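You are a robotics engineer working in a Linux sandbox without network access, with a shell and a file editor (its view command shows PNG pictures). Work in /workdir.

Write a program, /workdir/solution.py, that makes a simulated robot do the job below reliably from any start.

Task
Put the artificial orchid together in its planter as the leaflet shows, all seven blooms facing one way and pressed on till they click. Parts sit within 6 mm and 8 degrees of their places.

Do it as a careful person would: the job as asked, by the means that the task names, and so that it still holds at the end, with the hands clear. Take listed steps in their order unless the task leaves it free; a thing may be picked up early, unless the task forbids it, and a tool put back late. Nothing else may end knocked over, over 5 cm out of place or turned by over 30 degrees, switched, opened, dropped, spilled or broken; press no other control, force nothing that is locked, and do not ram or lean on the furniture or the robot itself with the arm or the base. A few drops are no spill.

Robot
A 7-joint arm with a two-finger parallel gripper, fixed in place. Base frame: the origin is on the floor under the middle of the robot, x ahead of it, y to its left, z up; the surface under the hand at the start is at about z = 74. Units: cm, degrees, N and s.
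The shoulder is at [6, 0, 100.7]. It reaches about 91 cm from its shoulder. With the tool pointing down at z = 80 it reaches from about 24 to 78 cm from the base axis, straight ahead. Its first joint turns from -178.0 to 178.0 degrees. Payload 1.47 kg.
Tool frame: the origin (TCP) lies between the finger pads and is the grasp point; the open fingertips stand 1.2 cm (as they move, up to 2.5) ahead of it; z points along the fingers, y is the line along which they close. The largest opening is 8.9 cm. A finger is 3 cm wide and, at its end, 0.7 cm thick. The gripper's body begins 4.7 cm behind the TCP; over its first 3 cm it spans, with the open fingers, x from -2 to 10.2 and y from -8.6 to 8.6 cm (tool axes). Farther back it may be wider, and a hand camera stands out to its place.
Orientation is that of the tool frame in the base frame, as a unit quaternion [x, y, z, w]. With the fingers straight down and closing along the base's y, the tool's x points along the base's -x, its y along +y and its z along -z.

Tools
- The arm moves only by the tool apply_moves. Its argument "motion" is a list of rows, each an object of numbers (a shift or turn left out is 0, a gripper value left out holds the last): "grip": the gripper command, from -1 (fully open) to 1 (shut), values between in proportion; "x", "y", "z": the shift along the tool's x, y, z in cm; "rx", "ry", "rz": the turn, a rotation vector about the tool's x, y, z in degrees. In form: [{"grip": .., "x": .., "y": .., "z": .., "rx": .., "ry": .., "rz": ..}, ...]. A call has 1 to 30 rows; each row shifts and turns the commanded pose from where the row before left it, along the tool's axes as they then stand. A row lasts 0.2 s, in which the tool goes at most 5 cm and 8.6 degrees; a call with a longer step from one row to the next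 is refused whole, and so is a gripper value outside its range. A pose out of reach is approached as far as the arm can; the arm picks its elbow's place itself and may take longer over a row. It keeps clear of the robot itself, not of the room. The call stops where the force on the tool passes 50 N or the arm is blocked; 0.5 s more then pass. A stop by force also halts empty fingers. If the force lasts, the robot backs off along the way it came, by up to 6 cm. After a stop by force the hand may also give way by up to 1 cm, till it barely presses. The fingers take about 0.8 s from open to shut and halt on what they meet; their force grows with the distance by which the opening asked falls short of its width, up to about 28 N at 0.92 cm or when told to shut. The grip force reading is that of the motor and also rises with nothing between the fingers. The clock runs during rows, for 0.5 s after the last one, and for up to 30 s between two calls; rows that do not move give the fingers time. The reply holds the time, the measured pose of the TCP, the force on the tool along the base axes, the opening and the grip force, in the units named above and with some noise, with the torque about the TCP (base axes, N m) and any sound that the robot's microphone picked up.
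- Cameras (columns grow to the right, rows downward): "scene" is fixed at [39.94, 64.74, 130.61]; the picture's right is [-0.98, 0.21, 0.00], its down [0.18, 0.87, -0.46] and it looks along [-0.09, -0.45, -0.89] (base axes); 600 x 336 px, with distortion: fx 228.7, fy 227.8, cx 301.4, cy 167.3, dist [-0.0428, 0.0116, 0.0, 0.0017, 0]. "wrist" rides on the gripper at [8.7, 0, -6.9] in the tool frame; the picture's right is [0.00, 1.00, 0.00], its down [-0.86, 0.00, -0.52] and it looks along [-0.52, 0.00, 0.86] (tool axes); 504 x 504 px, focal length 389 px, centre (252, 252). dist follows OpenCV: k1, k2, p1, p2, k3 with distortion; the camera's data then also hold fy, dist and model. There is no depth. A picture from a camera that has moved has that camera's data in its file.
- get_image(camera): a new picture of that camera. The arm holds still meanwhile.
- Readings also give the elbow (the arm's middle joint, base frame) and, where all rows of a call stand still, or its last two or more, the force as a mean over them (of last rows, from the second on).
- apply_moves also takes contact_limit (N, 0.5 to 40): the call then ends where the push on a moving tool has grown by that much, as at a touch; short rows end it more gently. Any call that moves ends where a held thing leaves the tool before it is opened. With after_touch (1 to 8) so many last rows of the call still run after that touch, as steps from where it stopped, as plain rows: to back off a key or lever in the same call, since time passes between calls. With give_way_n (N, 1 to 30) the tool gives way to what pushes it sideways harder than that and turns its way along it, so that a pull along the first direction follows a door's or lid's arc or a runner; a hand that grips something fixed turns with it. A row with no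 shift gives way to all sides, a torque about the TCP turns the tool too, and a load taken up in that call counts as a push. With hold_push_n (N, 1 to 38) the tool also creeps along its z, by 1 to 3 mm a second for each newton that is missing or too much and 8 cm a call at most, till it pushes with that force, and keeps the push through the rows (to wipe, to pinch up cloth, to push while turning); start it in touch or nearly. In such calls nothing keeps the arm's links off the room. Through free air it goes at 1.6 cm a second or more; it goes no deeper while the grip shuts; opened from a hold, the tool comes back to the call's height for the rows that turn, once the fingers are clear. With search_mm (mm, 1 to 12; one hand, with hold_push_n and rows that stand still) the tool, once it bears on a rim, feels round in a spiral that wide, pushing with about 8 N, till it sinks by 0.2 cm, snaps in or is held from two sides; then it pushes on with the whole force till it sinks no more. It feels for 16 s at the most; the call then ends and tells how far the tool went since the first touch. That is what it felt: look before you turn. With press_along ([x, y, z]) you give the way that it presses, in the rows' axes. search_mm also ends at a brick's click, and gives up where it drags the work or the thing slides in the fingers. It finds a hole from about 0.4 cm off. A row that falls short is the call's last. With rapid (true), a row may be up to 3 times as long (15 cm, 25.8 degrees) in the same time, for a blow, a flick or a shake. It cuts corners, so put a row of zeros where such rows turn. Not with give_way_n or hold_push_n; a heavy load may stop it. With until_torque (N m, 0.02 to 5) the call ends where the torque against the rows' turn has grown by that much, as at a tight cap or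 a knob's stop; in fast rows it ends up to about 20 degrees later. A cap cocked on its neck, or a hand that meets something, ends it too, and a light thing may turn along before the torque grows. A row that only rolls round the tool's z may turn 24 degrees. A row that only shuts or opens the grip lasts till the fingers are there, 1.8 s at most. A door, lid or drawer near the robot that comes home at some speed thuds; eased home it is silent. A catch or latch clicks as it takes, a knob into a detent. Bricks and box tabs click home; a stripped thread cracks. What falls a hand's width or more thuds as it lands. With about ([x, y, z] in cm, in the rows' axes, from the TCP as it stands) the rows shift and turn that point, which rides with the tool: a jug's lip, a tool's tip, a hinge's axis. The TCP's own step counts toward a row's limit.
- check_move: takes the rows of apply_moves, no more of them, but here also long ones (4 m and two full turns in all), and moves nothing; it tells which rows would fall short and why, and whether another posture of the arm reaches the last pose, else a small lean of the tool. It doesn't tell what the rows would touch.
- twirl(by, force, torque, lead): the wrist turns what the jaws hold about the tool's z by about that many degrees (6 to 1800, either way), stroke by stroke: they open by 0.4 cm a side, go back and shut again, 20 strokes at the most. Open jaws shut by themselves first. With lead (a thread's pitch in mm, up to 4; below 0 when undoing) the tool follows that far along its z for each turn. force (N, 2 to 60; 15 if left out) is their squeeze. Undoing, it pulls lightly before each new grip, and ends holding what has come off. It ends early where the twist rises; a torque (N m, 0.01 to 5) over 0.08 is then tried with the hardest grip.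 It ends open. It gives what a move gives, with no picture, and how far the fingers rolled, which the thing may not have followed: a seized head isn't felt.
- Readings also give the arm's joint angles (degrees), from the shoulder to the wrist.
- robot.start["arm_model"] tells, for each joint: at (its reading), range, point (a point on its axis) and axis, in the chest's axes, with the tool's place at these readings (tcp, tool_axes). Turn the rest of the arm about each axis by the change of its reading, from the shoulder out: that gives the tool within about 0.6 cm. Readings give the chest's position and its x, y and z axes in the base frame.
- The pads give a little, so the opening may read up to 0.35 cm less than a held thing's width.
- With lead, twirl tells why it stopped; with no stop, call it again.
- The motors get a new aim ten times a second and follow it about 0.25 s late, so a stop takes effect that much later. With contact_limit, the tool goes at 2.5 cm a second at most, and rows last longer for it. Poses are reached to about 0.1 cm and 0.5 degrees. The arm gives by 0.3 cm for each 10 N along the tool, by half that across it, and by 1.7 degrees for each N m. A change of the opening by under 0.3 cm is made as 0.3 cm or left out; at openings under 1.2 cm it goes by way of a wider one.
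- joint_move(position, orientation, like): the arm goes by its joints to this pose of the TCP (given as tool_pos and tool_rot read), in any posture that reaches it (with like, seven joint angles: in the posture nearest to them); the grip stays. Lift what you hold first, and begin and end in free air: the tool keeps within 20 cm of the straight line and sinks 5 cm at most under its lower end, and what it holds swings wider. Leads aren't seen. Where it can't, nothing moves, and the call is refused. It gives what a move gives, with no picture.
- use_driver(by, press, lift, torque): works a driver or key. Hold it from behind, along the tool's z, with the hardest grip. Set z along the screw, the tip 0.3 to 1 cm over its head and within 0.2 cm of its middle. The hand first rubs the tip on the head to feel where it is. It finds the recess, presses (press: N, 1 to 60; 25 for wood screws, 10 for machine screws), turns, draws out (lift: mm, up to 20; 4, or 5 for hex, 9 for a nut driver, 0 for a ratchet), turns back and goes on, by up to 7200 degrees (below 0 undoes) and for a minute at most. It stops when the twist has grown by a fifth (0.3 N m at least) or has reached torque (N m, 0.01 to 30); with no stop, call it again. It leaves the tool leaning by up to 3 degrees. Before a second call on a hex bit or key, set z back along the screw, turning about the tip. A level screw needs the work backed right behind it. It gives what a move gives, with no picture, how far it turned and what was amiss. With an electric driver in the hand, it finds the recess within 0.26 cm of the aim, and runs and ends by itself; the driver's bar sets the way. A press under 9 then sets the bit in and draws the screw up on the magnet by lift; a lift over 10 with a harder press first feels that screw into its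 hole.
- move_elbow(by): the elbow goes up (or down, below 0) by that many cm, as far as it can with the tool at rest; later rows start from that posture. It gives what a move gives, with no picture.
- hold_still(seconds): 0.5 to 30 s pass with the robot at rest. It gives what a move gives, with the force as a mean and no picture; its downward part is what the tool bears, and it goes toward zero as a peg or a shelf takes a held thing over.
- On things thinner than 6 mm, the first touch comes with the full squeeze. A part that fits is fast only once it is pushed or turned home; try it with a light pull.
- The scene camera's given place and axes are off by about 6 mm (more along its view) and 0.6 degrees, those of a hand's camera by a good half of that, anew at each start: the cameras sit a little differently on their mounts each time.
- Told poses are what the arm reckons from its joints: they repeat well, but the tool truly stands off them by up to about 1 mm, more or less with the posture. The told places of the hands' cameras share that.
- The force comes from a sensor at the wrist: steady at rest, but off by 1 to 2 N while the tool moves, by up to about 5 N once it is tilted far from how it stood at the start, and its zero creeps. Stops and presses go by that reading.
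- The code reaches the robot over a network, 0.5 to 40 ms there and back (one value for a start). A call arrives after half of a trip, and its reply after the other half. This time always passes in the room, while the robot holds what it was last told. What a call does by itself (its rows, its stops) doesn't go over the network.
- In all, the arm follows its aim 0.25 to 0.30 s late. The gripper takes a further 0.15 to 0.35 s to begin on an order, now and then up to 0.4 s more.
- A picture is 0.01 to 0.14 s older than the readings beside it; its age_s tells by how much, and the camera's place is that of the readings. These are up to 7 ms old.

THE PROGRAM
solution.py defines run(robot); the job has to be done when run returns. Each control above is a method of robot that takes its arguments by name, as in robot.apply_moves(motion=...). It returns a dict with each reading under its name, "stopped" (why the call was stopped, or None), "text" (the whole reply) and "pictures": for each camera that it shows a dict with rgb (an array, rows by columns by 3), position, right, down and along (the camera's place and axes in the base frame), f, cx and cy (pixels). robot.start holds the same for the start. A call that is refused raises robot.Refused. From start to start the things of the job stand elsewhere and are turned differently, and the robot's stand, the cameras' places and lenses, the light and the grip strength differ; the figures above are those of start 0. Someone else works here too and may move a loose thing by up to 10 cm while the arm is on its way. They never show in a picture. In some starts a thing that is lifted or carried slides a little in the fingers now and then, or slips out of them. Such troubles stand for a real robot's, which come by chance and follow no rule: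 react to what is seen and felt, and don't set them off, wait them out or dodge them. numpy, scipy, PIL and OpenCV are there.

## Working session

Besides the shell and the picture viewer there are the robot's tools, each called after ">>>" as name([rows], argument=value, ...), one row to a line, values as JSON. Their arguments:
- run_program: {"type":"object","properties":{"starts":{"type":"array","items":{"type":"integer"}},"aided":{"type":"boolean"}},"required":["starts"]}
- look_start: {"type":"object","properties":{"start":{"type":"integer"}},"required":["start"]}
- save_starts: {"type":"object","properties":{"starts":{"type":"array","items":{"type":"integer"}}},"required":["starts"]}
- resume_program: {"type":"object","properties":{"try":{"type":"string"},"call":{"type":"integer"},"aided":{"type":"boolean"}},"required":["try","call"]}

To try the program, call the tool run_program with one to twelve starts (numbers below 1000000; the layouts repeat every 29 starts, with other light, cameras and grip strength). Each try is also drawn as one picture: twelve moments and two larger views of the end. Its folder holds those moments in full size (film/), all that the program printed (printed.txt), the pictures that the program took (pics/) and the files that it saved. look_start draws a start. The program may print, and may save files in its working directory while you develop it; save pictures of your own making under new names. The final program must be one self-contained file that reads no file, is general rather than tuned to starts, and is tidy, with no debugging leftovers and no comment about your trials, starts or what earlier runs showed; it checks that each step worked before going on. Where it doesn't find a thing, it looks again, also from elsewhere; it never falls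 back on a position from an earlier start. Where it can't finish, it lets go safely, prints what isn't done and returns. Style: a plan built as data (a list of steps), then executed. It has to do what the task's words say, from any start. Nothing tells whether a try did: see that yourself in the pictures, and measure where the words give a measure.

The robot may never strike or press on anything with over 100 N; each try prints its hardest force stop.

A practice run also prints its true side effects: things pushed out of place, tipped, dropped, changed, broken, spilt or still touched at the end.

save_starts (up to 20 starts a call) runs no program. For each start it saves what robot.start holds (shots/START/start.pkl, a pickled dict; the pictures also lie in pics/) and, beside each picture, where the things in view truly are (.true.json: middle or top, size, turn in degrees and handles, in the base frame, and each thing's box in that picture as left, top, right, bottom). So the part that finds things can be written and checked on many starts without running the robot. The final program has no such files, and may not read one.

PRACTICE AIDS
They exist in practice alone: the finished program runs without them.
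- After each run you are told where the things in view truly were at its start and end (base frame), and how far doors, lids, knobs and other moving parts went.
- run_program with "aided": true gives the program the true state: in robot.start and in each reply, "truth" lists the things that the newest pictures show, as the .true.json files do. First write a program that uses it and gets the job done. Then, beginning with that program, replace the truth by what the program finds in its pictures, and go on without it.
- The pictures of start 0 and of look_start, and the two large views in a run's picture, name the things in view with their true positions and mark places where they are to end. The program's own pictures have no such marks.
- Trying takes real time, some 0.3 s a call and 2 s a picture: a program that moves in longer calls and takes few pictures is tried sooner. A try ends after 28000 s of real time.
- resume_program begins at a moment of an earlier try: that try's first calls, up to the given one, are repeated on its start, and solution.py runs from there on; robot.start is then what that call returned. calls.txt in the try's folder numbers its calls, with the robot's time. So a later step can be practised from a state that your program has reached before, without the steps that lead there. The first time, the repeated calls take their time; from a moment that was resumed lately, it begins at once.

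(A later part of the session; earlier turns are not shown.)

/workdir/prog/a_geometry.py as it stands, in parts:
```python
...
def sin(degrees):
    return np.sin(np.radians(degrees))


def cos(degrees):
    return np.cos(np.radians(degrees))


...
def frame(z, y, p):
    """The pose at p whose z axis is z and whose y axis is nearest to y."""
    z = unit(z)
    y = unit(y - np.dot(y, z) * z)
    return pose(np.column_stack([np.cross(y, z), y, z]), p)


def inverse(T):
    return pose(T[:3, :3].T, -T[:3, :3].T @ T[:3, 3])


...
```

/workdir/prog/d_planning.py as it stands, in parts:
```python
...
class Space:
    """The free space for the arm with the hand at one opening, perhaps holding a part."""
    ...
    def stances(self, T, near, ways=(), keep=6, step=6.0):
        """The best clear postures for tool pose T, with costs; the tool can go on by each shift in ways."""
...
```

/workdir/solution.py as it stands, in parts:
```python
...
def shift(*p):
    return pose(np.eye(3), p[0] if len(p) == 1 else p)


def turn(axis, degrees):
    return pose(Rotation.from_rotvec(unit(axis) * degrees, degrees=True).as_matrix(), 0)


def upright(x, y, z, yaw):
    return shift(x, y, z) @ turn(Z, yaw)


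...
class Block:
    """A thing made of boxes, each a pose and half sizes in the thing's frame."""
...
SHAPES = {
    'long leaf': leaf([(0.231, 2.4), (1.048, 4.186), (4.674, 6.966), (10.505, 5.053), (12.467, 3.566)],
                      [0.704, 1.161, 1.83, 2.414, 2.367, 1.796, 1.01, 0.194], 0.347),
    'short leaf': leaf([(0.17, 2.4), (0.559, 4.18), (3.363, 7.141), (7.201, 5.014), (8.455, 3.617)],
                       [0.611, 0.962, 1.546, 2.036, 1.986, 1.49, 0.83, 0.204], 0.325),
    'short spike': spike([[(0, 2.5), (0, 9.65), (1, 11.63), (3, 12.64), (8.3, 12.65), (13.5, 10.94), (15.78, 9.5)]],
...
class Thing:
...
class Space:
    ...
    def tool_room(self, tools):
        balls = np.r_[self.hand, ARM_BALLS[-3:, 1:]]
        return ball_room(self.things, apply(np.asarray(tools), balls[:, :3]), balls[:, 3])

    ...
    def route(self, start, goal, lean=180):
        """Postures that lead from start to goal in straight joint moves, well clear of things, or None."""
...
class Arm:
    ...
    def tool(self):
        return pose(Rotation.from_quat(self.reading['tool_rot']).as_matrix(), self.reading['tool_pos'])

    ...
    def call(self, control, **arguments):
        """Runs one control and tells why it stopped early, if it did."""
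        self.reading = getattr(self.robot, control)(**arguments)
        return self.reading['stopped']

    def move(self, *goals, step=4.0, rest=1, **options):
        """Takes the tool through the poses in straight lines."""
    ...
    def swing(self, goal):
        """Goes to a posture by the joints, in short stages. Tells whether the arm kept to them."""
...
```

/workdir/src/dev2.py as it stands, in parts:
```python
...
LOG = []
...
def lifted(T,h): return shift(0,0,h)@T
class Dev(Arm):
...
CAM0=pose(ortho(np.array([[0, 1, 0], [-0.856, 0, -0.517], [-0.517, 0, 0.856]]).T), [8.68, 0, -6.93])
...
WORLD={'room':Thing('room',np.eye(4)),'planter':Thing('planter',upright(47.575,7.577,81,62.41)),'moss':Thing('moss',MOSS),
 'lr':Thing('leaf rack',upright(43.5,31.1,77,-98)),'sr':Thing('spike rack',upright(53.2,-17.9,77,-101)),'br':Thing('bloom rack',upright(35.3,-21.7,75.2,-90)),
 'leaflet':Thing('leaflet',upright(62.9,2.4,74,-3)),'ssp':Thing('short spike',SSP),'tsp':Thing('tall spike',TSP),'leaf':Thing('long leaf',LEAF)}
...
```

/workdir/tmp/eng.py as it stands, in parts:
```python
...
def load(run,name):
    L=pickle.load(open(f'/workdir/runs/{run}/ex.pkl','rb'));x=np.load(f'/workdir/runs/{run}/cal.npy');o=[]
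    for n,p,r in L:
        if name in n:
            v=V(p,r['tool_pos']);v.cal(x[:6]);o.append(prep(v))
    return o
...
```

View /workdir/tmp/a.png

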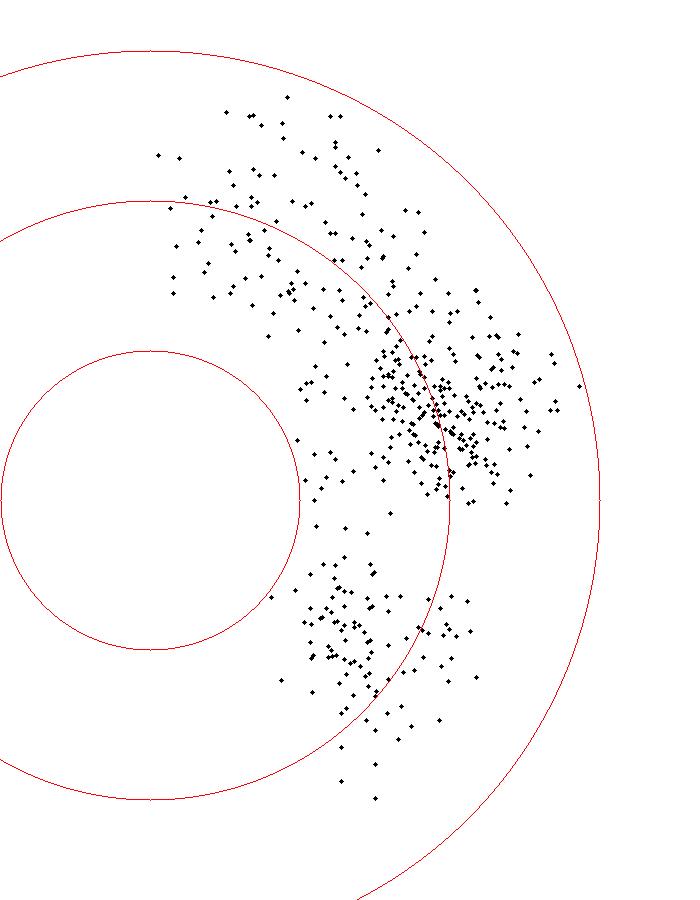

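```bash
cd /workdir; cat > tmp/t.py <<'E'
import glob,json,pickle
for f in sorted(glob.glob('/workdir/prog/[a-df]_*.py')): exec(open(f).read())
exec(open('src/dev2.py').read())
sp=Space([WORLD['room']],8.8)
for rc,z,rt in ((42,132,56),(45,135,56),(48,132,58),(72,125,62),(75,122,64),(70,128,62),(78,120,66),(80,122,64)):
  for az in (-48,0,80):
    u=np.array([cos(az),sin(az),0]);e=rc*u+z*Z;t=rt*u+74*Z
    T=frame(t-e,-u,e)@inverse(CAM0)
    q,c=sp.stances(T,np.array([az,0,0,110,0,70,-170.]))
    print(rc,z,rt,az,T[:3,3].round(0),T[:3,0].round(2),q[:1].round(0),c[:1].round(0))
E
python tmp/t.py
```

```text
42 132 56 -48 [ 27. -30. 121.] [ 0.48 -0.53  0.7 ] [[-96. -55.  19. 134.  43.  63. -39.]] [135.]
42 132 56 0 [ 41.   0. 121.] [0.71 0.   0.7 ] [[  60.  -36.  -24.  109.  139.  -68. -141.]] [140.]
42 132 56 80 [  7.  40. 121.] [0.12 0.7  0.7 ] [[ 58. -49.  21. 133.  22.  49.  -9.]] [146.]
45 135 56 -48 [ 29. -32. 124.] [ 0.5  -0.56  0.66] [[-95. -46.  20. 123.  36.  65. -33.]] [126.]
45 135 56 0 [ 43.   0. 124.] [0.75 0.   0.66] [[ -5. -47.   2. 128.   4.  58.  -3.]] [142.]
45 135 56 80 [  7.  42. 124.] [0.13 0.74 0.66] [[116. -38. -15. 121. -27.  58.  27.]] [171.]
48 132 58 -48 [ 31. -34. 121.] [ 0.51 -0.56  0.65] [[-107.  -47.   29.  125.   46.   65.  -39.]] [125.]
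48 132 58 0 [ 46.   0. 121.] [0.76 0.   0.65] [[-14. -43.   9. 130.  12.  52.  -9.]] [140.]
48 132 58 80 [  8.  45. 121.] [0.13 0.74 0.65] [[ 50. -37.  27. 123.  22.  50.  -9.]] [144.]
72 125 62 -48 [ 44. -49. 116.] [ 0.63 -0.7   0.34] [[-35.  16. -23.  73.   9.  72.  -9.]] [139.]
72 125 62 0 [ 66.   0. 116.] [0.94 0.   0.34] [[ 20.  11. -23.  80.   5.  70.  -3.]] [142.]
72 125 62 80 [ 11.  65. 116.] [0.16 0.93 0.34] [[ 95.  24. -14.  62.   4.  75.   3.]] [149.]
75 122 64 -48 [ 46. -51. 113.] [ 0.64 -0.71  0.31] [[-39.  23. -19.  67.  10.  73.  -9.]] [140.]
75 122 64 0 [ 69.   0. 113.] [0.95 0.   0.31] [[ 12.  17. -16.  75.   5.  70.  -3.]] [142.]
75 122 64 80 [ 12.  68. 113.] [0.16 0.94 0.31] [[ 92.  32. -11.  53.   5.  77.   3.]] [159.]
70 128 62 -48 [ 43. -48. 118.] [ 0.62 -0.69  0.39] [[-30.  12. -28.  76.   9.  71.  -9.]] [139.]
70 128 62 0 [ 65.   0. 118.] [0.92 0.   0.39] [[ 32.   7. -35.  83.   5.  69.  -3.]] [144.]
70 128 62 80 [ 11.  64. 118.] [0.16 0.91 0.39] [[ 99.  19. -17.  66.   4.  73.   3.]] [149.]
78 120 66 -48 [ 48. -53. 111.] [ 0.64 -0.71  0.28] [[-41.  32. -19.  56.  12.  77.  -9.]] [146.]
78 120 66 0 [ 72.   0. 111.] [0.96 0.   0.28] [[  9.  25. -12.  66.   6.  73.  -3.]] [143.]
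78 120 66 80 [ 12.  71. 111.] [0.17 0.94 0.28] [[ 88.  49. -11.  26.   8.  89.   3.]] [323.]
80 122 64 -48 [ 49. -54. 113.] [ 0.65 -0.72  0.22] [] []
80 122 64 0 [ 73.   0. 113.] [0.98 0.   0.22] [[  5.  41. -14.  34.  10.  93.  -3.]] [261.]
80 122 64 80 [ 13.  72. 113.] [0.17 0.96 0.22] [] []
```

```bash
cd /workdir; cat > src/s1.py <<'E'
def aim(eye,target,roll):
    return frame(np.subtract(target,eye),X+.01*Y,eye)@turn(Z,roll)@inverse(CAM0)
def best_go(a,Ts):
    sp=Space(a.things,a.width)
    opts=[]
    Ts=np.array(Ts);Ts=Ts[sp.tool_room(Ts)>2]
    for T in Ts:
        q,c=sp.stances(T,a.joints,keep=2,step=12.)
        opts+=list(zip(c,q))
    opts.sort(key=lambda o:o[0])
    for c,q in opts[:4]:
        path=sp.route(a.joints,q)
        if path and all(a.swing(p) for p in path): return True
    print('failed',len(opts));return False
def polar(r,az,z): return np.array([r*cos(az),r*sin(az),z])
def run(robot):
    a=Dev(robot);truth={}
    a.move(lifted(a.tool,117-a.tool[2,3]),rest=0)
    SHAPES['all']=Block((shift(75,0,88),(50,120,14)),(shift(0,80,88),(40,50,14)))
    a.things=[WORLD['room'],Thing('all',np.eye(4))]
    views=[(polar(52,az,130),polar(55,az,74)) for az in (-48,-16,16,48,80)]+[(polar(75,az,124),polar(67,az,74)) for az in (64,32,0,-32)]
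    if math.degrees(math.atan2(a.tool[1,3],a.tool[0,3]))>16: views=views[4::-1]+views[:4:-1]
    def shot(name):
        a.call('hold_still',seconds=.5);p=robot.get_image(camera='wrist')
        LOG.append((name,p['pictures']['wrist'],{k:v for k,v in a.reading.items() if k not in ('pictures','truth')}))
        for t in p['truth']:
            if isinstance(t,dict): truth[t['name'],tuple(t['centre'])]=t
    t0=time.time()
    for e,t in views:
        if best_go(a,[aim(e,t,r) for r in range(0,360,45)]): shot('survey')
    print(time.time()-t0,a.reading['time_s'])
    T=list(truth.values())
    a.things=[WORLD['room']]
    for t in T:
        big=t['name']=='leaflet' or 'spike' in t['name']
        if t['name']=='leaflet': print(t)
        r=max(t['size'])/2 if t['name']=='leaflet' else None
        h=(t['size'][0]/2+1,t['size'][1]/2+1,t['size'][2]/2+1) if t['tilt']<10 else (7,7,4)
        SHAPES['b']=Block((np.eye(4),h));a.things.append(Thing('b',upright(*t['centre'],t['yaw'])))
    m=[t for t in T if t['name']=='moss block']
    if m and any(t['name']=='leaflet' for t in T):
        c=np.array(m[0]['centre'])+2*Z;az0=math.degrees(math.atan2(c[1],c[0]))
        for k,(daz,tilt,roll) in enumerate(((180,30,90),(90,25,0),(0,15,-90),(-90,25,0))):
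            Ts=[]
            for d in (24,28,33):
                for da in (0,25,-25):
                    e=c+d*np.array([sin(tilt)*cos(az0+daz+da),sin(tilt)*sin(az0+daz+da),cos(tilt)])
                    down=-polar(1,az0+(90,90,0,-90)[k]+(60,0,0,0)[k],0)
                    Ts.append(frame(c-e,down,e)@inverse(CAM0))
                if best_go(a,Ts[-3:]): shot('moss');break
    print(time.time()-t0,a.reading['time_s'])
    pickle.dump(LOG,open('ex.pkl','wb'));pickle.dump(T,open('truth.pkl','wb'))
E
cat prog/[a-d]_*.py prog/f_*.py src/dev2.py src/s1.py > solution.py; python - <<'E'
import json,glob
for f in glob.glob('/workdir/shots/*/pics/*.true.json')[:30]:
    for t in json.load(open(f))['things']:
        if t['name']=='leaflet': print(t)
E
```

```text
(no output)
```

>>> run_program(starts=[29,30], aided=true)

```text
start 29: the program ran to its end; ended at 49 s after 48 calls; force stops 0; side effects: none; picture: runs/018_start29/film.png
truly, at the start (base frame, cm): stone planter middle [36.8, 47.9, 77.5], turned -55.0 degrees; moss block middle [27.6, 41.7, 76.0], turned -45.0 degrees; long leaf middle [19.9, 76.7, 75.3], turned -176.0 degrees; long leaf middle [37.0, 71.6, 75.3], turned -9.0 degrees; short leaf middle [16.7, 42.8, 75.2], turned -24.0 degrees; short leaf middle [1.7, 69.0, 75.2], turned -111.0 degrees; short flower spike middle [61.4, 37.7, 82.7], turned -45.0 degrees; tall flower spike middle [65.1, 41.9, 86.7], turned -45.0 degrees; orchid bloom middle [51.9, 37.8, 78.5], turned -47.0 degrees; orchid bloom middle [56.5, 32.8, 78.5], turned -47.0 degrees; orchid bloom middle [61.1, 27.8, 78.5], turned -47.0 degrees; orchid bloom middle [65.8, 22.8, 78.5], turned -47.0 degrees; orchid bloom middle [49.2, 30.7, 78.5],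 turned -47.0 degrees; orchid bloom middle [53.8, 25.7, 78.5], turned -47.0 degrees; orchid bloom middle [58.4, 20.7, 78.5], turned -47.0 degrees; bloom peg block middle [56.2, 27.9, 75.9], turned -47.0 degrees
truly, at the end (base frame, cm): stone planter middle [36.8, 47.9, 77.5], turned -55.0 degrees; moss block middle [27.6, 41.7, 76.0], turned -45.0 degrees; long leaf middle [19.9, 76.7, 75.3], turned -176.0 degrees; long leaf middle [37.0, 71.6, 75.3], turned -9.0 degrees; short leaf middle [16.7, 42.8, 75.2], turned -24.0 degrees; short leaf middle [1.7, 69.0, 75.2], turned -111.0 degrees; short flower spike middle [61.4, 37.7, 82.7], turned -45.0 degrees; tall flower spike middle [65.1, 41.9, 86.7], turned -45.0 degrees; leaf block middle [11.9, 66.2, 75.5], turned -67.0 degrees; spike block middle [62.1, 41.0, 75.5], turned -45.0 degrees; leaflet middle [56.0, 76.2, 87.3], turned -40.0 degrees
18.55144739151001 29.8
{'name': 'leaflet', 'centre': [56.0, 76.2, 87.3], 'size': [42.0, 19.3, 26.5], 'yaw': -40.0, 'tilt': 0, 'foot_top_z': [74.0, 100.5]}
28.96122717857361 48.5

start 30: the program ran to its end; ended at 29 s after 30 calls; force stops 0; side effects: none; picture: runs/018_start30/film.png
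truly, at the start (base frame, cm): stone planter middle [46.6, 48.7, 77.5], turned 163.0 degrees; moss block middle [32.7, 38.4, 76.0], turned -71.0 degrees; long leaf middle [30.5, 69.6, 78.7], turned 129.0 degrees; long leaf middle [24.8, 64.9, 78.7], turned 129.0 degrees; short leaf middle [20.3, 58.7, 78.8], turned 129.0 degrees; short leaf middle [10.2, 54.0, 75.2], turned -78.0 degrees; short flower spike middle [69.7, 29.2, 82.7], turned -48.0 degrees; tall flower spike middle [73.7, 33.2, 86.7], turned -48.0 degrees; orchid bloom middle [54.8, 28.7, 78.5], turned -61.0 degrees; orchid bloom middle [58.1, 22.7, 78.5], turned -61.0 degrees; orchid bloom middle [61.4, 16.8, 78.5], turned -61.0 degrees; orchid bloom middle [64.7, 10.8, 78.5], turned -61.0 degrees; orchid bloom middle [50.5, 22.4, 78.5], turned -61.0 degrees; orchid bloom middle [53.8, 16.4, 78.5], turned -61.0 degrees; orchid bloom middle [57.1, 10.5, 78.5], turned -61.0 degrees; bloom peg block middle [56.7, 18.0, 75.9], turned -61.0 degrees
truly, at the end (base frame, cm): stone planter middle [46.6, 48.7, 77.5], turned 163.0 degrees; moss block middle [32.7, 38.4, 76.0], turned -71.0 degrees; long leaf middle [30.5, 69.6, 78.7], turned 129.0 degrees; long leaf middle [24.8, 64.9, 78.7], turned 129.0 degrees; short leaf middle [20.3, 58.7, 78.8], turned 129.0 degrees; short leaf middle [10.2, 54.0, 75.2], turned -78.0 degrees; short flower spike middle [69.7, 29.2, 82.7], turned -48.0 degrees; tall flower spike middle [73.7, 33.2, 86.7], turned -48.0 degrees; orchid bloom middle [54.8, 28.7, 78.5], turned -61.0 degrees; orchid bloom middle [58.1, 22.7, 78.5], turned -61.0 degrees; orchid bloom middle [61.4, 16.8, 78.5], turned -61.0 degrees; orchid bloom middle [64.7, 10.8, 78.5], turned -61.0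 degrees; orchid bloom middle [50.5, 22.4, 78.5], turned -61.0 degrees; orchid bloom middle [53.8, 16.4, 78.5], turned -61.0 degrees; orchid bloom middle [57.1, 10.5, 78.5], turned -61.0 degrees; leaf block middle [24.5, 59.4, 75.5], turned -51.0 degrees
16.410297393798828 28.9
16.41202163696289 28.9
```

>>> run_program(starts=[31,32,33,34,35,36,37,38,39,40,41,42], aided=true)

```text
start 31: the program ran to its end; ended at 29 s after 30 calls; force stops 0; side effects: none; picture: runs/019_start31/film.png
truly, at the start (base frame, cm): stone planter middle [42.3, 46.6, 77.5], turned -48.0 degrees; moss block middle [27.9, 41.3, 76.0], turned -11.0 degrees; long leaf middle [54.8, 53.6, 75.3], turned -46.0 degrees; long leaf middle [26.7, 72.3, 78.7], turned 136.0 degrees; short leaf middle [4.0, 58.3, 75.2], turned 51.0 degrees; short leaf middle [5.3, 50.7, 75.2], turned 6.0 degrees; short flower spike middle [68.7, 26.5, 82.7], turned -61.0 degrees; tall flower spike middle [73.4, 29.4, 86.7], turned -61.0 degrees; orchid bloom middle [49.9, 27.1, 78.5], turned -44.0 degrees; orchid bloom middle [54.8, 22.4, 78.5], turned -44.0 degrees; orchid bloom middle [59.8, 17.8, 78.5], turned -44.0 degrees; orchid bloom middle [64.7, 13.1, 78.5], turned -44.0 degrees; orchid bloom middle [47.7, 19.9, 78.5], turned -44.0 degrees; orchid bloom middle [52.6, 15.2, 78.5], turned -44.0 degrees; orchid bloom middle [57.5, 10.5, 78.5], turned -44.0 degrees; bloom peg block middle [54.9, 17.6, 75.9], turned -44.0 degrees
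truly, at the end (base frame, cm): stone planter middle [42.3, 46.6, 77.5], turned -48.0 degrees; moss block middle [27.9, 41.3, 76.0], turned -11.0 degrees; long leaf middle [54.8, 53.6, 75.3], turned -46.0 degrees; long leaf middle [26.7, 72.3, 78.7], turned 136.0 degrees; short leaf middle [4.0, 58.3, 75.2], turned 51.0 degrees; short leaf middle [5.3, 50.7, 75.2], turned 6.0 degrees; short flower spike middle [68.7, 26.5, 82.7], turned -61.0 degrees; tall flower spike middle [73.4, 29.4, 86.7], turned -61.0 degrees; orchid bloom middle [49.9, 27.1, 78.5], turned -44.0 degrees; orchid bloom middle [54.8, 22.4, 78.5], turned -44.0 degrees; orchid bloom middle [59.8, 17.8, 78.5], turned -44.0 degrees; orchid bloom middle [64.7, 13.1, 78.5], turned -44.0 degrees; orchid bloom middle [47.7, 19.9, 78.5], turned -44.0 degrees; orchid bloom middle [52.6, 15.2, 78.5], turned -44.0 degrees; orchid bloom middle [57.5, 10.5, 78.5], turned -44.0 degrees; leaf block middle [27.1, 66.8, 75.5], turned -44.0 degrees
21.875230073928833 28.9
21.881864547729492 28.9

start 32: the program ran to its end; ended at 28 s after 30 calls; force stops 0; side effects: none; picture: runs/019_start32/film.png
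truly, at the start (base frame, cm): stone planter middle [46.4, 48.3, 77.5], turned 135.0 degrees; moss block middle [49.7, 28.3, 76.0], turned -131.0 degrees; long leaf middle [37.1, 66.7, 76.9], turned -159.0 degrees; long leaf middle [51.0, 57.9, 75.3], turned -35.0 degrees; short leaf middle [16.6, 63.0, 75.2], turned 155.0 degrees; short leaf middle [28.7, 42.2, 75.2], turned 128.0 degrees; short flower spike middle [76.8, 23.5, 82.7], turned -50.0 degrees; tall flower spike middle [80.9, 27.3, 86.7], turned -50.0 degrees; orchid bloom middle [58.8, 22.4, 78.5], turned -35.0 degrees; orchid bloom middle [64.4, 18.5, 78.5], turned -35.0 degrees; orchid bloom middle [70.0, 14.6, 78.5], turned -35.0 degrees; orchid bloom middle [75.5, 10.7, 78.5], turned -35.0 degrees; orchid bloom middle [57.7, 14.8, 78.5], turned -35.0 degrees; orchid bloom middle [63.3, 11.0, 78.5], turned -35.0 degrees; orchid bloom middle [68.9, 7.1, 78.5], turned -35.0 degrees; bloom peg block middle [65.2, 13.7, 75.9], turned -35.0 degrees
truly, at the end (base frame, cm): stone planter middle [46.4, 48.3, 77.5], turned 135.0 degrees; moss block middle [49.7, 28.3, 76.0], turned -131.0 degrees; long leaf middle [37.1, 66.7, 76.9], turned -159.0 degrees; long leaf middle [51.0, 57.9, 75.3], turned -35.0 degrees; short leaf middle [16.6, 63.0, 75.2], turned 155.0 degrees; short leaf middle [28.7, 42.2, 75.2], turned 128.0 degrees; short flower spike middle [76.8, 23.5, 82.7], turned -50.0 degrees; tall flower spike middle [80.9, 27.3, 86.7], turned -50.0 degrees; orchid bloom middle [58.8, 22.4, 78.5], turned -35.0 degrees; orchid bloom middle [64.4, 18.5, 78.5], turned -35.0 degrees; orchid bloom middle [70.0, 14.6, 78.5], turned -35.0 degrees; orchid bloom middle [75.5, 10.7, 78.5], turned -35.0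 degrees; orchid bloom middle [57.7, 14.8, 78.5], turned -35.0 degrees; orchid bloom middle [63.3, 11.0, 78.5], turned -35.0 degrees; orchid bloom middle [68.9, 7.1, 78.5], turned -35.0 degrees; leaf block middle [31.1, 58.7, 75.5], turned -45.0 degrees
26.055964946746826 27.8
26.05817437171936 27.8

start 33: the program ran to its end; ended at 48 s after 47 calls; force stops 0; side effects: none; picture: runs/019_start33/film.png
truly, at the start (base frame, cm): stone planter middle [29.5, 45.7, 77.5], turned -33.0 degrees; moss block middle [30.1, 22.2, 76.0], turned -24.0 degrees; long leaf middle [5.8, 68.4, 75.3], turned -91.0 degrees; long leaf middle [15.4, 77.5, 78.7], turned 138.0 degrees; short leaf middle [32.2, 59.3, 75.2], turned 64.0 degrees; short leaf middle [10.8, 45.6, 75.2], turned 46.0 degrees; short flower spike middle [55.8, 31.7, 82.7], turned -49.0 degrees; tall flower spike middle [59.8, 35.6, 86.7], turned -49.0 degrees; orchid bloom middle [41.7, 34.4, 78.5], turned -44.0 degrees; orchid bloom middle [46.6, 29.7, 78.5], turned -44.0 degrees; orchid bloom middle [51.5, 25.0, 78.5], turned -44.0 degrees; orchid bloom middle [56.4, 20.3, 78.5], turned -44.0 degrees; orchid bloom middle [39.4, 27.2, 78.5], turned -44.0 degrees; orchid bloom middle [44.3, 22.4, 78.5], turned -44.0 degrees; orchid bloom middle [49.3, 17.7, 78.5], turned -44.0 degrees; bloom peg block middle [46.6, 24.8, 75.9], turned -44.0 degrees
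truly, at the end (base frame, cm): stone planter middle [29.5, 45.7, 77.5], turned -33.0 degrees; moss block middle [30.1, 22.2, 76.0], turned -24.0 degrees; long leaf middle [5.8, 68.4, 75.3], turned -91.0 degrees; long leaf middle [15.4, 77.5, 78.7], turned 138.0 degrees; short leaf middle [32.2, 59.3, 75.2], turned 64.0 degrees; short leaf middle [10.8, 45.6, 75.2], turned 46.0 degrees; short flower spike middle [55.8, 31.7, 82.7], turned -49.0 degrees; tall flower spike middle [59.8, 35.6, 86.7], turned -49.0 degrees; orchid bloom middle [41.7, 34.4, 78.5], turned -44.0 degrees; orchid bloom middle [46.6, 29.7, 78.5], turned -44.0 degrees; orchid bloom middle [51.5, 25.0, 78.5], turned -44.0 degrees; orchid bloom middle [56.4, 20.3, 78.5], turned -44.0 degrees; orchid bloom middle [39.4, 27.2, 78.5], turned -44.0 degrees; orchid bloom middle [44.3, 22.4, 78.5], turned -44.0 degrees; orchid bloom middle [49.3, 17.7, 78.5], turned -44.0 degrees; bloom peg block middle [46.6, 24.8, 75.9], turned -44.0 degrees
25.958107948303223 29.5
{'name': 'leaflet', 'centre': [56.4, 62.9, 87.3], 'size': [42.0, 19.3, 26.5], 'yaw': -43.0, 'tilt': 0, 'foot_top_z': [74.0, 100.5]}
38.77322959899902 48.4

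start 34: the program ran to its end; ended at 52 s after 48 calls; force stops 0; side effects: none; picture: runs/019_start34/film.png
truly, at the start (base frame, cm): stone planter middle [59.4, 0.8, 77.5], turned 84.0 degrees; moss block middle [39.1, -5.7, 76.0], turned 45.0 degrees; long leaf middle [59.6, 23.6, 78.7], turned 90.0 degrees; long leaf middle [80.1, 18.0, 78.6], turned 2.0 degrees; short leaf middle [46.6, 22.8, 76.9], turned -55.0 degrees; short leaf middle [45.1, 6.6, 78.1], turned -112.0 degrees; short flower spike middle [59.7, -36.2, 82.7], turned -86.0 degrees; tall flower spike middle [65.2, -35.5, 86.7], turned -86.0 degrees; orchid bloom middle [51.2, -27.6, 78.5], turned -94.0 degrees; orchid bloom middle [50.7, -34.4, 78.5], turned -94.0 degrees; orchid bloom middle [50.2, -41.2, 78.5], turned -94.0 degrees; orchid bloom middle [49.7, -47.9, 78.5], turned -94.0 degrees; orchid bloom middle [44.2, -30.5, 78.5], turned -94.0 degrees; orchid bloom middle [43.7, -37.3, 78.5], turned -94.0 degrees; orchid bloom middle [43.2, -44.1, 78.5], turned -94.0 degrees; leaf block middle [48.5, 19.5, 75.5], turned -90.0 degrees
truly, at the end (base frame, cm): stone planter middle [59.4, 0.8, 77.5], turned 84.0 degrees; moss block middle [39.1, -5.7, 76.0], turned 45.0 degrees; long leaf middle [59.6, 23.6, 78.7], turned 90.0 degrees; short leaf middle [45.1, 6.6, 78.1], turned -112.0 degrees; short flower spike middle [59.7, -36.2, 82.7], turned -86.0 degrees; tall flower spike middle [65.2, -35.5, 86.7], turned -86.0 degrees; orchid bloom middle [51.2, -27.6, 78.5], turned -94.0 degrees; orchid bloom middle [50.7, -34.4, 78.5], turned -94.0 degrees; orchid bloom middle [50.2, -41.2, 78.5], turned -94.0 degrees; orchid bloom middle [49.7, -47.9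, 78.5], turned -94.0 degrees; orchid bloom middle [44.2, -30.5, 78.5], turned -94.0 degrees; orchid bloom middle [43.7, -37.3, 78.5], turned -94.0 degrees; orchid bloom middle [43.2, -44.1, 78.5], turned -94.0 degrees; leaf block middle [48.5, 19.5, 75.5], turned -90.0 degrees; bloom peg block middle [47.0, -37.5, 75.9], turned -94.0 degrees; spike block middle [62.3, -34.1, 75.5], turned -86.0 degrees
22.58406090736389 31.1
{'name': 'leaflet', 'centre': [81.8, -3.6, 87.3], 'size': [42.0, 19.3, 26.5], 'yaw': -83.0, 'tilt': 0, 'foot_top_z': [74.0, 100.5]}
37.97345232963562 51.6

start 35: the program ran to its end; ended at 51 s after 49 calls; force stops 0; side effects: none; picture: runs/019_start35/film.png
truly, at the start (base frame, cm): stone planter middle [47.6, 7.5, 77.5], turned 62.0 degrees; moss block middle [32.8, 9.2, 76.0], turned -97.0 degrees; long leaf middle [67.8, 32.7, 75.3], turned -12.0 degrees; long leaf middle [47.7, 34.2, 78.7], turned 81.0 degrees; short leaf middle [28.3, 43.3, 75.2], turned 104.0 degrees; short leaf middle [31.3, 19.9, 75.2], turned -152.0 degrees; short flower spike middle [50.1, -19.2, 82.7], turned -101.0 degrees; tall flower spike middle [55.7, -19.9, 86.7], turned -101.0 degrees; orchid bloom middle [38.8, -11.5, 78.5], turned -90.0 degrees; orchid bloom middle [38.8, -18.3, 78.5], turned -90.0 degrees; orchid bloom middle [38.9, -25.1, 78.5], turned -90.0 degrees; orchid bloom middle [38.9, -31.9, 78.5], turned -90.0 degrees; orchid bloom middle [32.0, -14.9, 78.5], turned -90.0 degrees; orchid bloom middle [32.1, -21.7, 78.5], turned -90.0 degrees; orchid bloom middle [32.1, -28.5, 78.5], turned -90.0 degrees; bloom peg block middle [35.3, -21.7, 75.9], turned -90.0 degrees
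truly, at the end (base frame, cm): stone planter middle [47.6, 7.5, 77.5], turned 62.0 degrees; moss block middle [32.8, 9.2, 76.0], turned -97.0 degrees; long leaf middle [67.8, 32.7, 75.3], turned -12.0 degrees; long leaf middle [47.7, 34.2, 78.7], turned 81.0 degrees; short leaf middle [28.3, 43.3, 75.2], turned 104.0 degrees; short leaf middle [31.3, 19.9, 75.2], turned -152.0 degrees; short flower spike middle [50.1, -19.2, 82.7], turned -101.0 degrees; tall flower spike middle [55.7, -19.9, 86.7], turned -101.0 degrees; leaf block middle [43.4, 30.7, 75.5], turned -99.0 degrees; bloom peg block middle [35.3, -21.7, 75.9], turned -90.0 degrees; spike block middle [53.2, -17.9, 75.5], turned -101.0 degrees; leaflet middle [72.5, 1.7, 87.3], turned -93.0 degrees
22.453920364379883 32.3
{'name': 'leaflet', 'centre': [72.5, 1.7, 87.3], 'size': [42.0, 19.3, 26.5], 'yaw': -93.0, 'tilt': 0, 'foot_top_z': [74.0, 100.5]}
35.64814305305481 50.7

start 36: the program ran to its end; ended at 51 s after 49 calls; force stops 0; side effects: none; picture: runs/019_start36/film.png
truly, at the start (base frame, cm): stone planter middle [42.7, 40.6, 77.5], turned -44.0 degrees; moss block middle [44.3, 9.3, 76.0], turned -53.0 degrees; long leaf middle [26.4, 75.3, 75.3], turned -147.0 degrees; long leaf middle [25.2, 55.6, 78.7], turned 118.0 degrees; short leaf middle [4.6, 41.3, 74.9], turned 148.0 degrees; short leaf middle [45.6, 69.9, 78.2], turned -11.0 degrees; short flower spike middle [66.0, 18.9, 82.7], turned -43.0 degrees; tall flower spike middle [69.6, 23.2, 86.7], turned -43.0 degrees; orchid bloom middle [52.9, 22.9, 78.5], turned -46.0 degrees; orchid bloom middle [57.6, 18.0, 78.5], turned -46.0 degrees; orchid bloom middle [62.3, 13.1, 78.5], turned -46.0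 degrees; orchid bloom middle [67.0, 8.2, 78.5], turned -46.0 degrees; orchid bloom middle [50.4, 15.8, 78.5], turned -46.0 degrees; orchid bloom middle [55.1, 10.8, 78.5], turned -46.0 degrees; orchid bloom middle [59.8, 5.9, 78.5], turned -46.0 degrees; bloom peg block middle [57.4, 13.1, 75.9], turned -46.0 degrees
truly, at the end (base frame, cm): stone planter middle [42.7, 40.6, 77.5], turned -44.0 degrees; moss block middle [44.3, 9.3, 76.0], turned -53.0 degrees; long leaf middle [26.4, 75.3, 75.3], turned -147.0 degrees; long leaf middle [25.2, 55.6, 78.7], turned 118.0 degrees; short leaf middle [4.6, 41.3, 74.9], turned 148.0 degrees; short leaf middle [45.7, 69.9, 78.2], turned -11.0 degrees; short flower spike middle [66.0, 18.9, 82.7], turned -43.0 degrees; tall flower spike middle [69.6, 23.2, 86.7], turned -43.0 degrees; orchid bloom middle [52.9, 22.9, 78.5], turned -46.0 degrees; orchid bloom middle [57.6, 18.0, 78.5], turned -46.0 degrees; orchid bloom middle [62.3, 13.1, 78.5], turned -46.0 degrees; orchid bloom middle [67.0, 8.2, 78.5], turned -46.0 degrees; orchid bloom middle [50.4, 15.8, 78.5], turned -46.0 degrees; orchid bloom middle [55.1, 10.8, 78.5], turned -46.0 degrees; orchid bloom middle [59.8, 5.9, 78.5], turned -46.0 degrees; bloom peg block middle [57.4, 13.1, 75.9], turned -46.0 degrees
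21.483073711395264 29.7
{'name': 'leaflet', 'centre': [69.8, 53.0, 87.3], 'size': [42.0, 19.3, 26.5], 'yaw': -51.0, 'tilt': 0, 'foot_top_z': [74.0, 100.5]}
37.515608072280884 51.4

start 37: the program ran to its end; ended at 30 s after 30 calls; force stops 0; side effects: none; picture: runs/019_start37/film.png
truly, at the start (base frame, cm): stone planter middle [51.6, 46.3, 77.5], turned 142.0 degrees; moss block middle [24.7, 37.3, 76.0], turned -37.0 degrees; long leaf middle [43.1, 61.2, 75.3], turned -144.0 degrees; long leaf middle [35.0, 55.6, 75.3], turned 71.0 degrees; short leaf middle [25.7, 47.9, 75.2], turned -127.0 degrees; short leaf middle [12.0, 59.6, 75.2], turned -37.0 degrees; short flower spike middle [68.5, 22.6, 82.7], turned -47.0 degrees; tall flower spike middle [72.4, 26.6, 86.7], turned -47.0 degrees; orchid bloom middle [48.6, 25.8, 78.5], turned -41.0 degrees; orchid bloom middle [53.7, 21.4, 78.5], turned -41.0 degrees; orchid bloom middle [58.9, 16.9, 78.5], turned -41.0 degrees; orchid bloom middle [64.0, 12.4, 78.5], turned -41.0 degrees; orchid bloom middle [46.7, 18.5, 78.5], turned -41.0 degrees; orchid bloom middle [51.8, 14.0, 78.5], turned -41.0 degrees; orchid bloom middle [56.9, 9.5, 78.5], turned -41.0 degrees; bloom peg block middle [54.0, 16.5, 75.9], turned -41.0 degrees
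truly, at the end (base frame, cm): stone planter middle [51.6, 46.3, 77.5], turned 142.0 degrees; moss block middle [24.7, 37.3, 76.0], turned -37.0 degrees; long leaf middle [43.1, 61.2, 75.3], turned -144.0 degrees; long leaf middle [35.0, 55.6, 75.3], turned 71.0 degrees; short leaf middle [25.7, 47.9, 75.2], turned -127.0 degrees; short leaf middle [12.0, 59.6, 75.2], turned -37.0 degrees; orchid bloom middle [46.7, 18.5, 78.5], turned -41.0 degrees; orchid bloom middle [51.8, 14.0, 78.5], turned -41.0 degrees; leaf block middle [25.5, 63.8, 75.5], turned -46.0 degrees; leaflet middle [63.6, 63.5, 87.3], turned -45.0 degrees
21.400676250457764 29.7
21.407331466674805 29.7

start 38: the program ran to its end; ended at 52 s after 49 calls; force stops 0; side effects: none; picture: runs/019_start38/film.png
truly, at the start (base frame, cm): stone planter middle [38.9, 33.2, 77.5], turned 45.0 degrees; moss block middle [51.6, 7.7, 76.0], turned 116.0 degrees; long leaf middle [33.0, 68.4, 75.4], turned 20.0 degrees; long leaf middle [53.2, 49.2, 75.3], turned -23.0 degrees; short leaf middle [9.7, 51.6, 75.2], turned -14.0 degrees; short leaf middle [28.8, 40.0, 75.2], turned 130.0 degrees; short flower spike middle [68.3, 26.1, 82.7], turned -54.0 degrees; tall flower spike middle [72.7, 29.7, 86.7], turned -54.0 degrees; orchid bloom middle [53.3, 28.6, 78.5], turned -41.0 degrees; orchid bloom middle [58.5, 24.2, 78.5], turned -41.0 degrees; orchid bloom middle [63.6, 19.7, 78.5], turned -41.0 degrees; orchid bloom middle [68.8, 15.3, 78.5], turned -41.0 degrees; orchid bloom middle [51.5, 21.2, 78.5], turned -41.0 degrees; orchid bloom middle [56.6, 16.8, 78.5], turned -41.0 degrees; orchid bloom middle [61.8, 12.4, 78.5], turned -41.0 degrees; bloom peg block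 middle [58.8, 19.3, 75.9], turned -41.0 degrees
truly, at the end (base frame, cm): stone planter middle [38.9, 33.2, 77.5], turned 45.0 degrees; moss block middle [51.6, 7.7, 76.0], turned 116.0 degrees; long leaf middle [33.0, 68.4, 75.4], turned 20.0 degrees; long leaf middle [53.2, 49.2, 75.3], turned -23.0 degrees; short leaf middle [9.7, 51.6, 75.2], turned -14.0 degrees; short leaf middle [28.8, 40.0, 75.2], turned 130.0 degrees; short flower spike middle [68.3, 26.1, 82.7], turned -54.0 degrees; tall flower spike middle [72.7, 29.7, 86.7], turned -54.0 degrees; orchid bloom middle [53.3, 28.6, 78.5], turned -41.0 degrees; orchid bloom middle [58.5, 24.2, 78.5], turned -41.0 degrees; orchid bloom middle [63.6, 19.7, 78.5], turned -41.0 degrees; orchid bloom middle [68.8, 15.3, 78.5], turned -41.0 degrees; orchid bloom middle [51.5, 21.2, 78.5], turned -41.0 degrees; orchid bloom middle [56.6, 16.8, 78.5], turned -41.0 degrees; orchid bloom middle [61.8, 12.4, 78.5], turned -41.0 degrees; bloom peg block middle [58.8, 19.3, 75.9], turned -41.0 degrees
27.178009748458862 31.3
{'name': 'leaflet', 'centre': [74.6, 53.1, 87.3], 'size': [42.0, 19.3, 26.5], 'yaw': -45.0, 'tilt': 0, 'foot_top_z': [74.0, 100.5]}
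41.085479736328125 51.6

start 39: the program ran to its end; ended at 28 s after 30 calls; force stops 0; side effects: none; picture: runs/019_start39/film.png
truly, at the start (base frame, cm): stone planter middle [46.2, 53.9, 77.5], turned 157.0 degrees; moss block middle [29.6, 34.0, 76.0], turned -56.0 degrees; long leaf middle [27.4, 80.5, 75.3], turned -100.0 degrees; long leaf middle [12.6, 40.5, 74.9], turned 138.0 degrees; short leaf middle [41.3, 65.4, 75.2], turned -128.0 degrees; short leaf middle [28.4, 59.7, 75.2], turned -154.0 degrees; short flower spike middle [65.5, 28.9, 82.7], turned -45.0 degrees; tall flower spike middle [69.2, 33.0, 86.7], turned -45.0 degrees; orchid bloom middle [50.1, 32.0, 78.5], turned -45.0 degrees; orchid bloom middle [55.0, 27.2, 78.5], turned -45.0 degrees; orchid bloom middle [59.8, 22.4, 78.5], turned -45.0 degrees; orchid bloom middle [64.6, 17.6, 78.5], turned -45.0 degrees; orchid bloom middle [47.7, 24.8, 78.5], turned -45.0 degrees; orchid bloom middle [52.6, 20.0, 78.5], turned -45.0 degrees; orchid bloom middle [57.4, 15.2, 78.5], turned -45.0 degrees; bloom peg block middle [54.9, 22.3, 75.9], turned -45.0 degrees
truly, at the end (base frame, cm): stone planter middle [46.2, 53.9, 77.5], turned 157.0 degrees; moss block middle [29.6, 34.0, 76.0], turned -56.0 degrees; long leaf middle [27.4, 80.5, 75.3], turned -100.0 degrees; long leaf middle [12.6, 40.5, 74.9], turned 138.0 degrees; short leaf middle [41.3, 65.4, 75.2], turned -128.0 degrees; short leaf middle [28.4, 59.7, 75.2], turned -154.0 degrees; short flower spike middle [65.5, 28.9, 82.7], turned -45.0 degrees; tall flower spike middle [69.2, 33.0, 86.7], turned -45.0 degrees; orchid bloom middle [50.1, 32.0, 78.5], turned -45.0 degrees; orchid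 bloom middle [55.0, 27.2, 78.5], turned -45.0 degrees; orchid bloom middle [59.8, 22.4, 78.5], turned -45.0 degrees; orchid bloom middle [64.6, 17.6, 78.5], turned -45.0 degrees; orchid bloom middle [47.7, 24.8, 78.5], turned -45.0 degrees; orchid bloom middle [52.6, 20.0, 78.5], turned -45.0 degrees; orchid bloom middle [57.4, 15.2, 78.5], turned -45.0 degrees; leaf block middle [20.5, 62.2, 75.5], turned -45.0 degrees
21.378376007080078 27.7
21.38376235961914 27.7

start 40: the program ran to its end; ended at 26 s after 29 calls; force stops 0; side effects: none; picture: runs/019_start40/film.png
truly, at the start (base frame, cm): stone planter middle [48.5, 43.8, 77.5], turned -37.0 degrees; moss block middle [37.4, 34.6, 76.0], turned 114.0 degrees; long leaf middle [20.7, 77.0, 75.3], turned 102.0 degrees; long leaf middle [20.3, 60.6, 78.7], turned 135.0 degrees; short leaf middle [16.1, 41.3, 75.2], turned -172.0 degrees; short leaf middle [12.4, 56.7, 75.2], turned -107.0 degrees; short flower spike middle [69.2, 17.9, 82.7], turned -31.0 degrees; tall flower spike middle [71.8, 22.8, 86.7], turned -31.0 degrees; orchid bloom middle [47.7, 25.1, 78.5], turned -46.0 degrees; orchid bloom middle [52.4, 20.2, 78.5], turned -46.0 degrees; orchid bloom middle [57.1, 15.3, 78.5], turned -46.0 degrees; orchid bloom middle [61.8, 10.4, 78.5], turned -46.0 degrees; orchid bloom middle [45.1, 18.0, 78.5], turned -46.0 degrees; orchid bloom middle [49.8, 13.1, 78.5], turned -46.0 degrees; orchid bloom middle [54.6, 8.2, 78.5], turned -46.0 degrees; leaf block middle [20.5, 55.1, 75.5], turned -45.0 degrees
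truly, at the end (base frame, cm): stone planter middle [48.5, 43.8, 77.5], turned -37.0 degrees; moss block middle [37.4, 34.6, 76.0], turned 114.0 degrees; long leaf middle [20.7, 77.0, 75.3], turned 102.0 degrees; long leaf middle [20.3, 60.6, 78.7], turned 135.0 degrees; short leaf middle [16.1, 41.3, 75.2], turned -172.0 degrees; short leaf middle [12.4, 56.7, 75.2], turned -107.0 degrees; orchid bloom middle [47.7, 25.1, 78.5], turned -46.0 degrees; orchid bloom middle [52.4, 20.2, 78.5], turned -46.0 degrees; orchid bloom middle [45.1, 18.0, 78.5], turned -46.0 degrees; orchid bloom middle [49.8, 13.1, 78.5], turned -46.0 degrees; leaf block middle [20.5, 55.1, 75.5], turned -45.0 degrees; leaflet middle [58.7, 65.9, 87.3], turned -36.0 degrees
24.99739718437195 25.5
24.999518871307373 25.5

start 41: the program ran to its end; ended at 50 s after 48 calls; force stops 0; side effects: none; picture: runs/019_start41/film.png
truly, at the start (base frame, cm): stone planter middle [47.3, -19.3, 77.5], turned 176.0 degrees; moss block middle [26.3, -36.1, 76.0], turned -105.0 degrees; long leaf middle [43.4, -6.7, 75.3], turned 27.0 degrees; long leaf middle [65.2, 8.8, 75.3], turned 86.0 degrees; short leaf middle [37.1, 8.1, 78.8], turned 87.0 degrees; short leaf middle [24.2, -19.4, 75.2], turned 113.0 degrees; short flower spike middle [52.3, -45.2, 82.7], turned -82.0 degrees; tall flower spike middle [57.8, -44.1, 86.7], turned -82.0 degrees; orchid bloom middle [45.1, -39.3, 78.5], turned -90.0 degrees; orchid bloom middle [45.1, -46.1, 78.5], turned -90.0 degrees; orchid bloom middle [38.3, -42.7, 78.5], turned -90.0 degrees; leaflet middle [75.0, -21.4, 87.3], turned -84.0 degrees; spike block middle [54.8, -43.0, 75.5], turned -82.0 degrees; bloom peg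 block middle [41.6, -49.5, 75.9], turned -90.0 degrees; leaf block middle [40.7, 5.8, 75.5], turned -93.0 degrees
truly, at the end (base frame, cm): stone planter middle [47.3, -19.3, 77.5], turned 176.0 degrees; moss block middle [26.3, -36.1, 76.0], turned -105.0 degrees; long leaf middle [43.4, -6.7, 75.3], turned 27.0 degrees; long leaf middle [65.2, 8.8, 75.3], turned 86.0 degrees; short leaf middle [37.1, 8.1, 78.8], turned 87.0 degrees; short leaf middle [24.2, -19.4, 75.2], turned 113.0 degrees; short flower spike middle [52.3, -45.2, 82.7], turned -82.0 degrees; tall flower spike middle [57.8, -44.1, 86.7], turned -82.0 degrees; orchid bloom middle [45.1, -39.3, 78.5], turned -90.0 degrees; orchid bloom middle [45.1, -46.1, 78.5], turned -90.0 degrees; orchid bloom middle [38.3, -42.7, 78.5], turned -90.0 degrees; orchid bloom middle [38.3, -49.5, 78.5], turned -90.0 degrees; bloom peg block middle [41.6, -49.5, 75.9], turned -90.0 degrees; spike block middle [54.8, -43.0, 75.5], turned -82.0 degrees
21.421698331832886 31.9
{'name': 'leaflet', 'centre': [75.0, -21.4, 87.3], 'size': [42.0, 19.3, 26.5], 'yaw': -84.0, 'tilt': 0, 'foot_top_z': [74.0, 100.5]}
34.289135694503784 49.6

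start 42: the program ran to its end; ended at 46 s after 47 calls; force stops 0; side effects: none; picture: runs/019_start42/film.png
truly, at the start (base frame, cm): stone planter middle [57.7, 3.1, 77.5], turned -70.0 degrees; moss block middle [36.1, 9.5, 76.0], turned 124.0 degrees; long leaf middle [65.7, 39.6, 75.3], turned -97.0 degrees; long leaf middle [52.2, 28.6, 78.7], turned 90.0 degrees; short leaf middle [36.8, -13.1, 78.2], turned 176.0 degrees; short leaf middle [38.5, 40.0, 75.2], turned -120.0 degrees; short flower spike middle [54.6, -31.4, 82.7], turned -95.0 degrees; tall flower spike middle [60.2, -31.6, 86.7], turned -95.0 degrees; orchid bloom middle [40.3, -18.5, 78.5], turned -76.0 degrees; orchid bloom middle [41.9, -25.1, 78.5], turned -76.0 degrees; orchid bloom middle [43.6, -31.7, 78.5], turned -76.0 degrees; orchid bloom middle [45.3, -38.3, 78.5], turned -76.0 degrees; orchid bloom middle [34.5, -23.5, 78.5], turned -76.0 degrees; orchid bloom middle [36.2, -30.1, 78.5], turned -76.0 degrees; orchid bloom middle [37.8, -36.7, 78.5], turned -76.0 degrees; leaf block middle [48.5, 24.5, 75.5], turned -90.0 degrees
truly, at the end (base frame, cm): stone planter middle [57.7, 3.1, 77.5], turned -70.0 degrees; moss block middle [36.1, 9.5, 76.0], turned 124.0 degrees; long leaf middle [65.7, 39.6, 75.3], turned -97.0 degrees; long leaf middle [52.2, 28.6, 78.7], turned 90.0 degrees; short leaf middle [36.9, -13.1, 78.2], turned 176.0 degrees; short leaf middle [38.5, 40.0, 75.2], turned -120.0 degrees; short flower spike middle [54.6, -31.4, 82.7], turned -95.0 degrees; tall flower spike middle [60.2, -31.6, 86.7], turned -95.0 degrees; orchid bloom middle [40.3, -18.5, 78.5], turned -76.0 degrees; orchid bloom middle [41.9, -25.1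, 78.5], turned -76.0 degrees; orchid bloom middle [43.6, -31.7, 78.5], turned -76.0 degrees; orchid bloom middle [45.3, -38.3, 78.5], turned -76.0 degrees; orchid bloom middle [34.5, -23.5, 78.5], turned -76.0 degrees; orchid bloom middle [36.2, -30.1, 78.5], turned -76.0 degrees; orchid bloom middle [37.8, -36.7, 78.5], turned -76.0 degrees; leaf block middle [48.5, 24.5, 75.5], turned -90.0 degrees
20.78697395324707 27.5
{'name': 'leaflet', 'centre': [80.9, 4.9, 87.3], 'size': [42.0, 19.3, 26.5], 'yaw': -87.0, 'tilt': 0, 'foot_top_z': [74.0, 100.5]}
35.77491307258606 46.0
```

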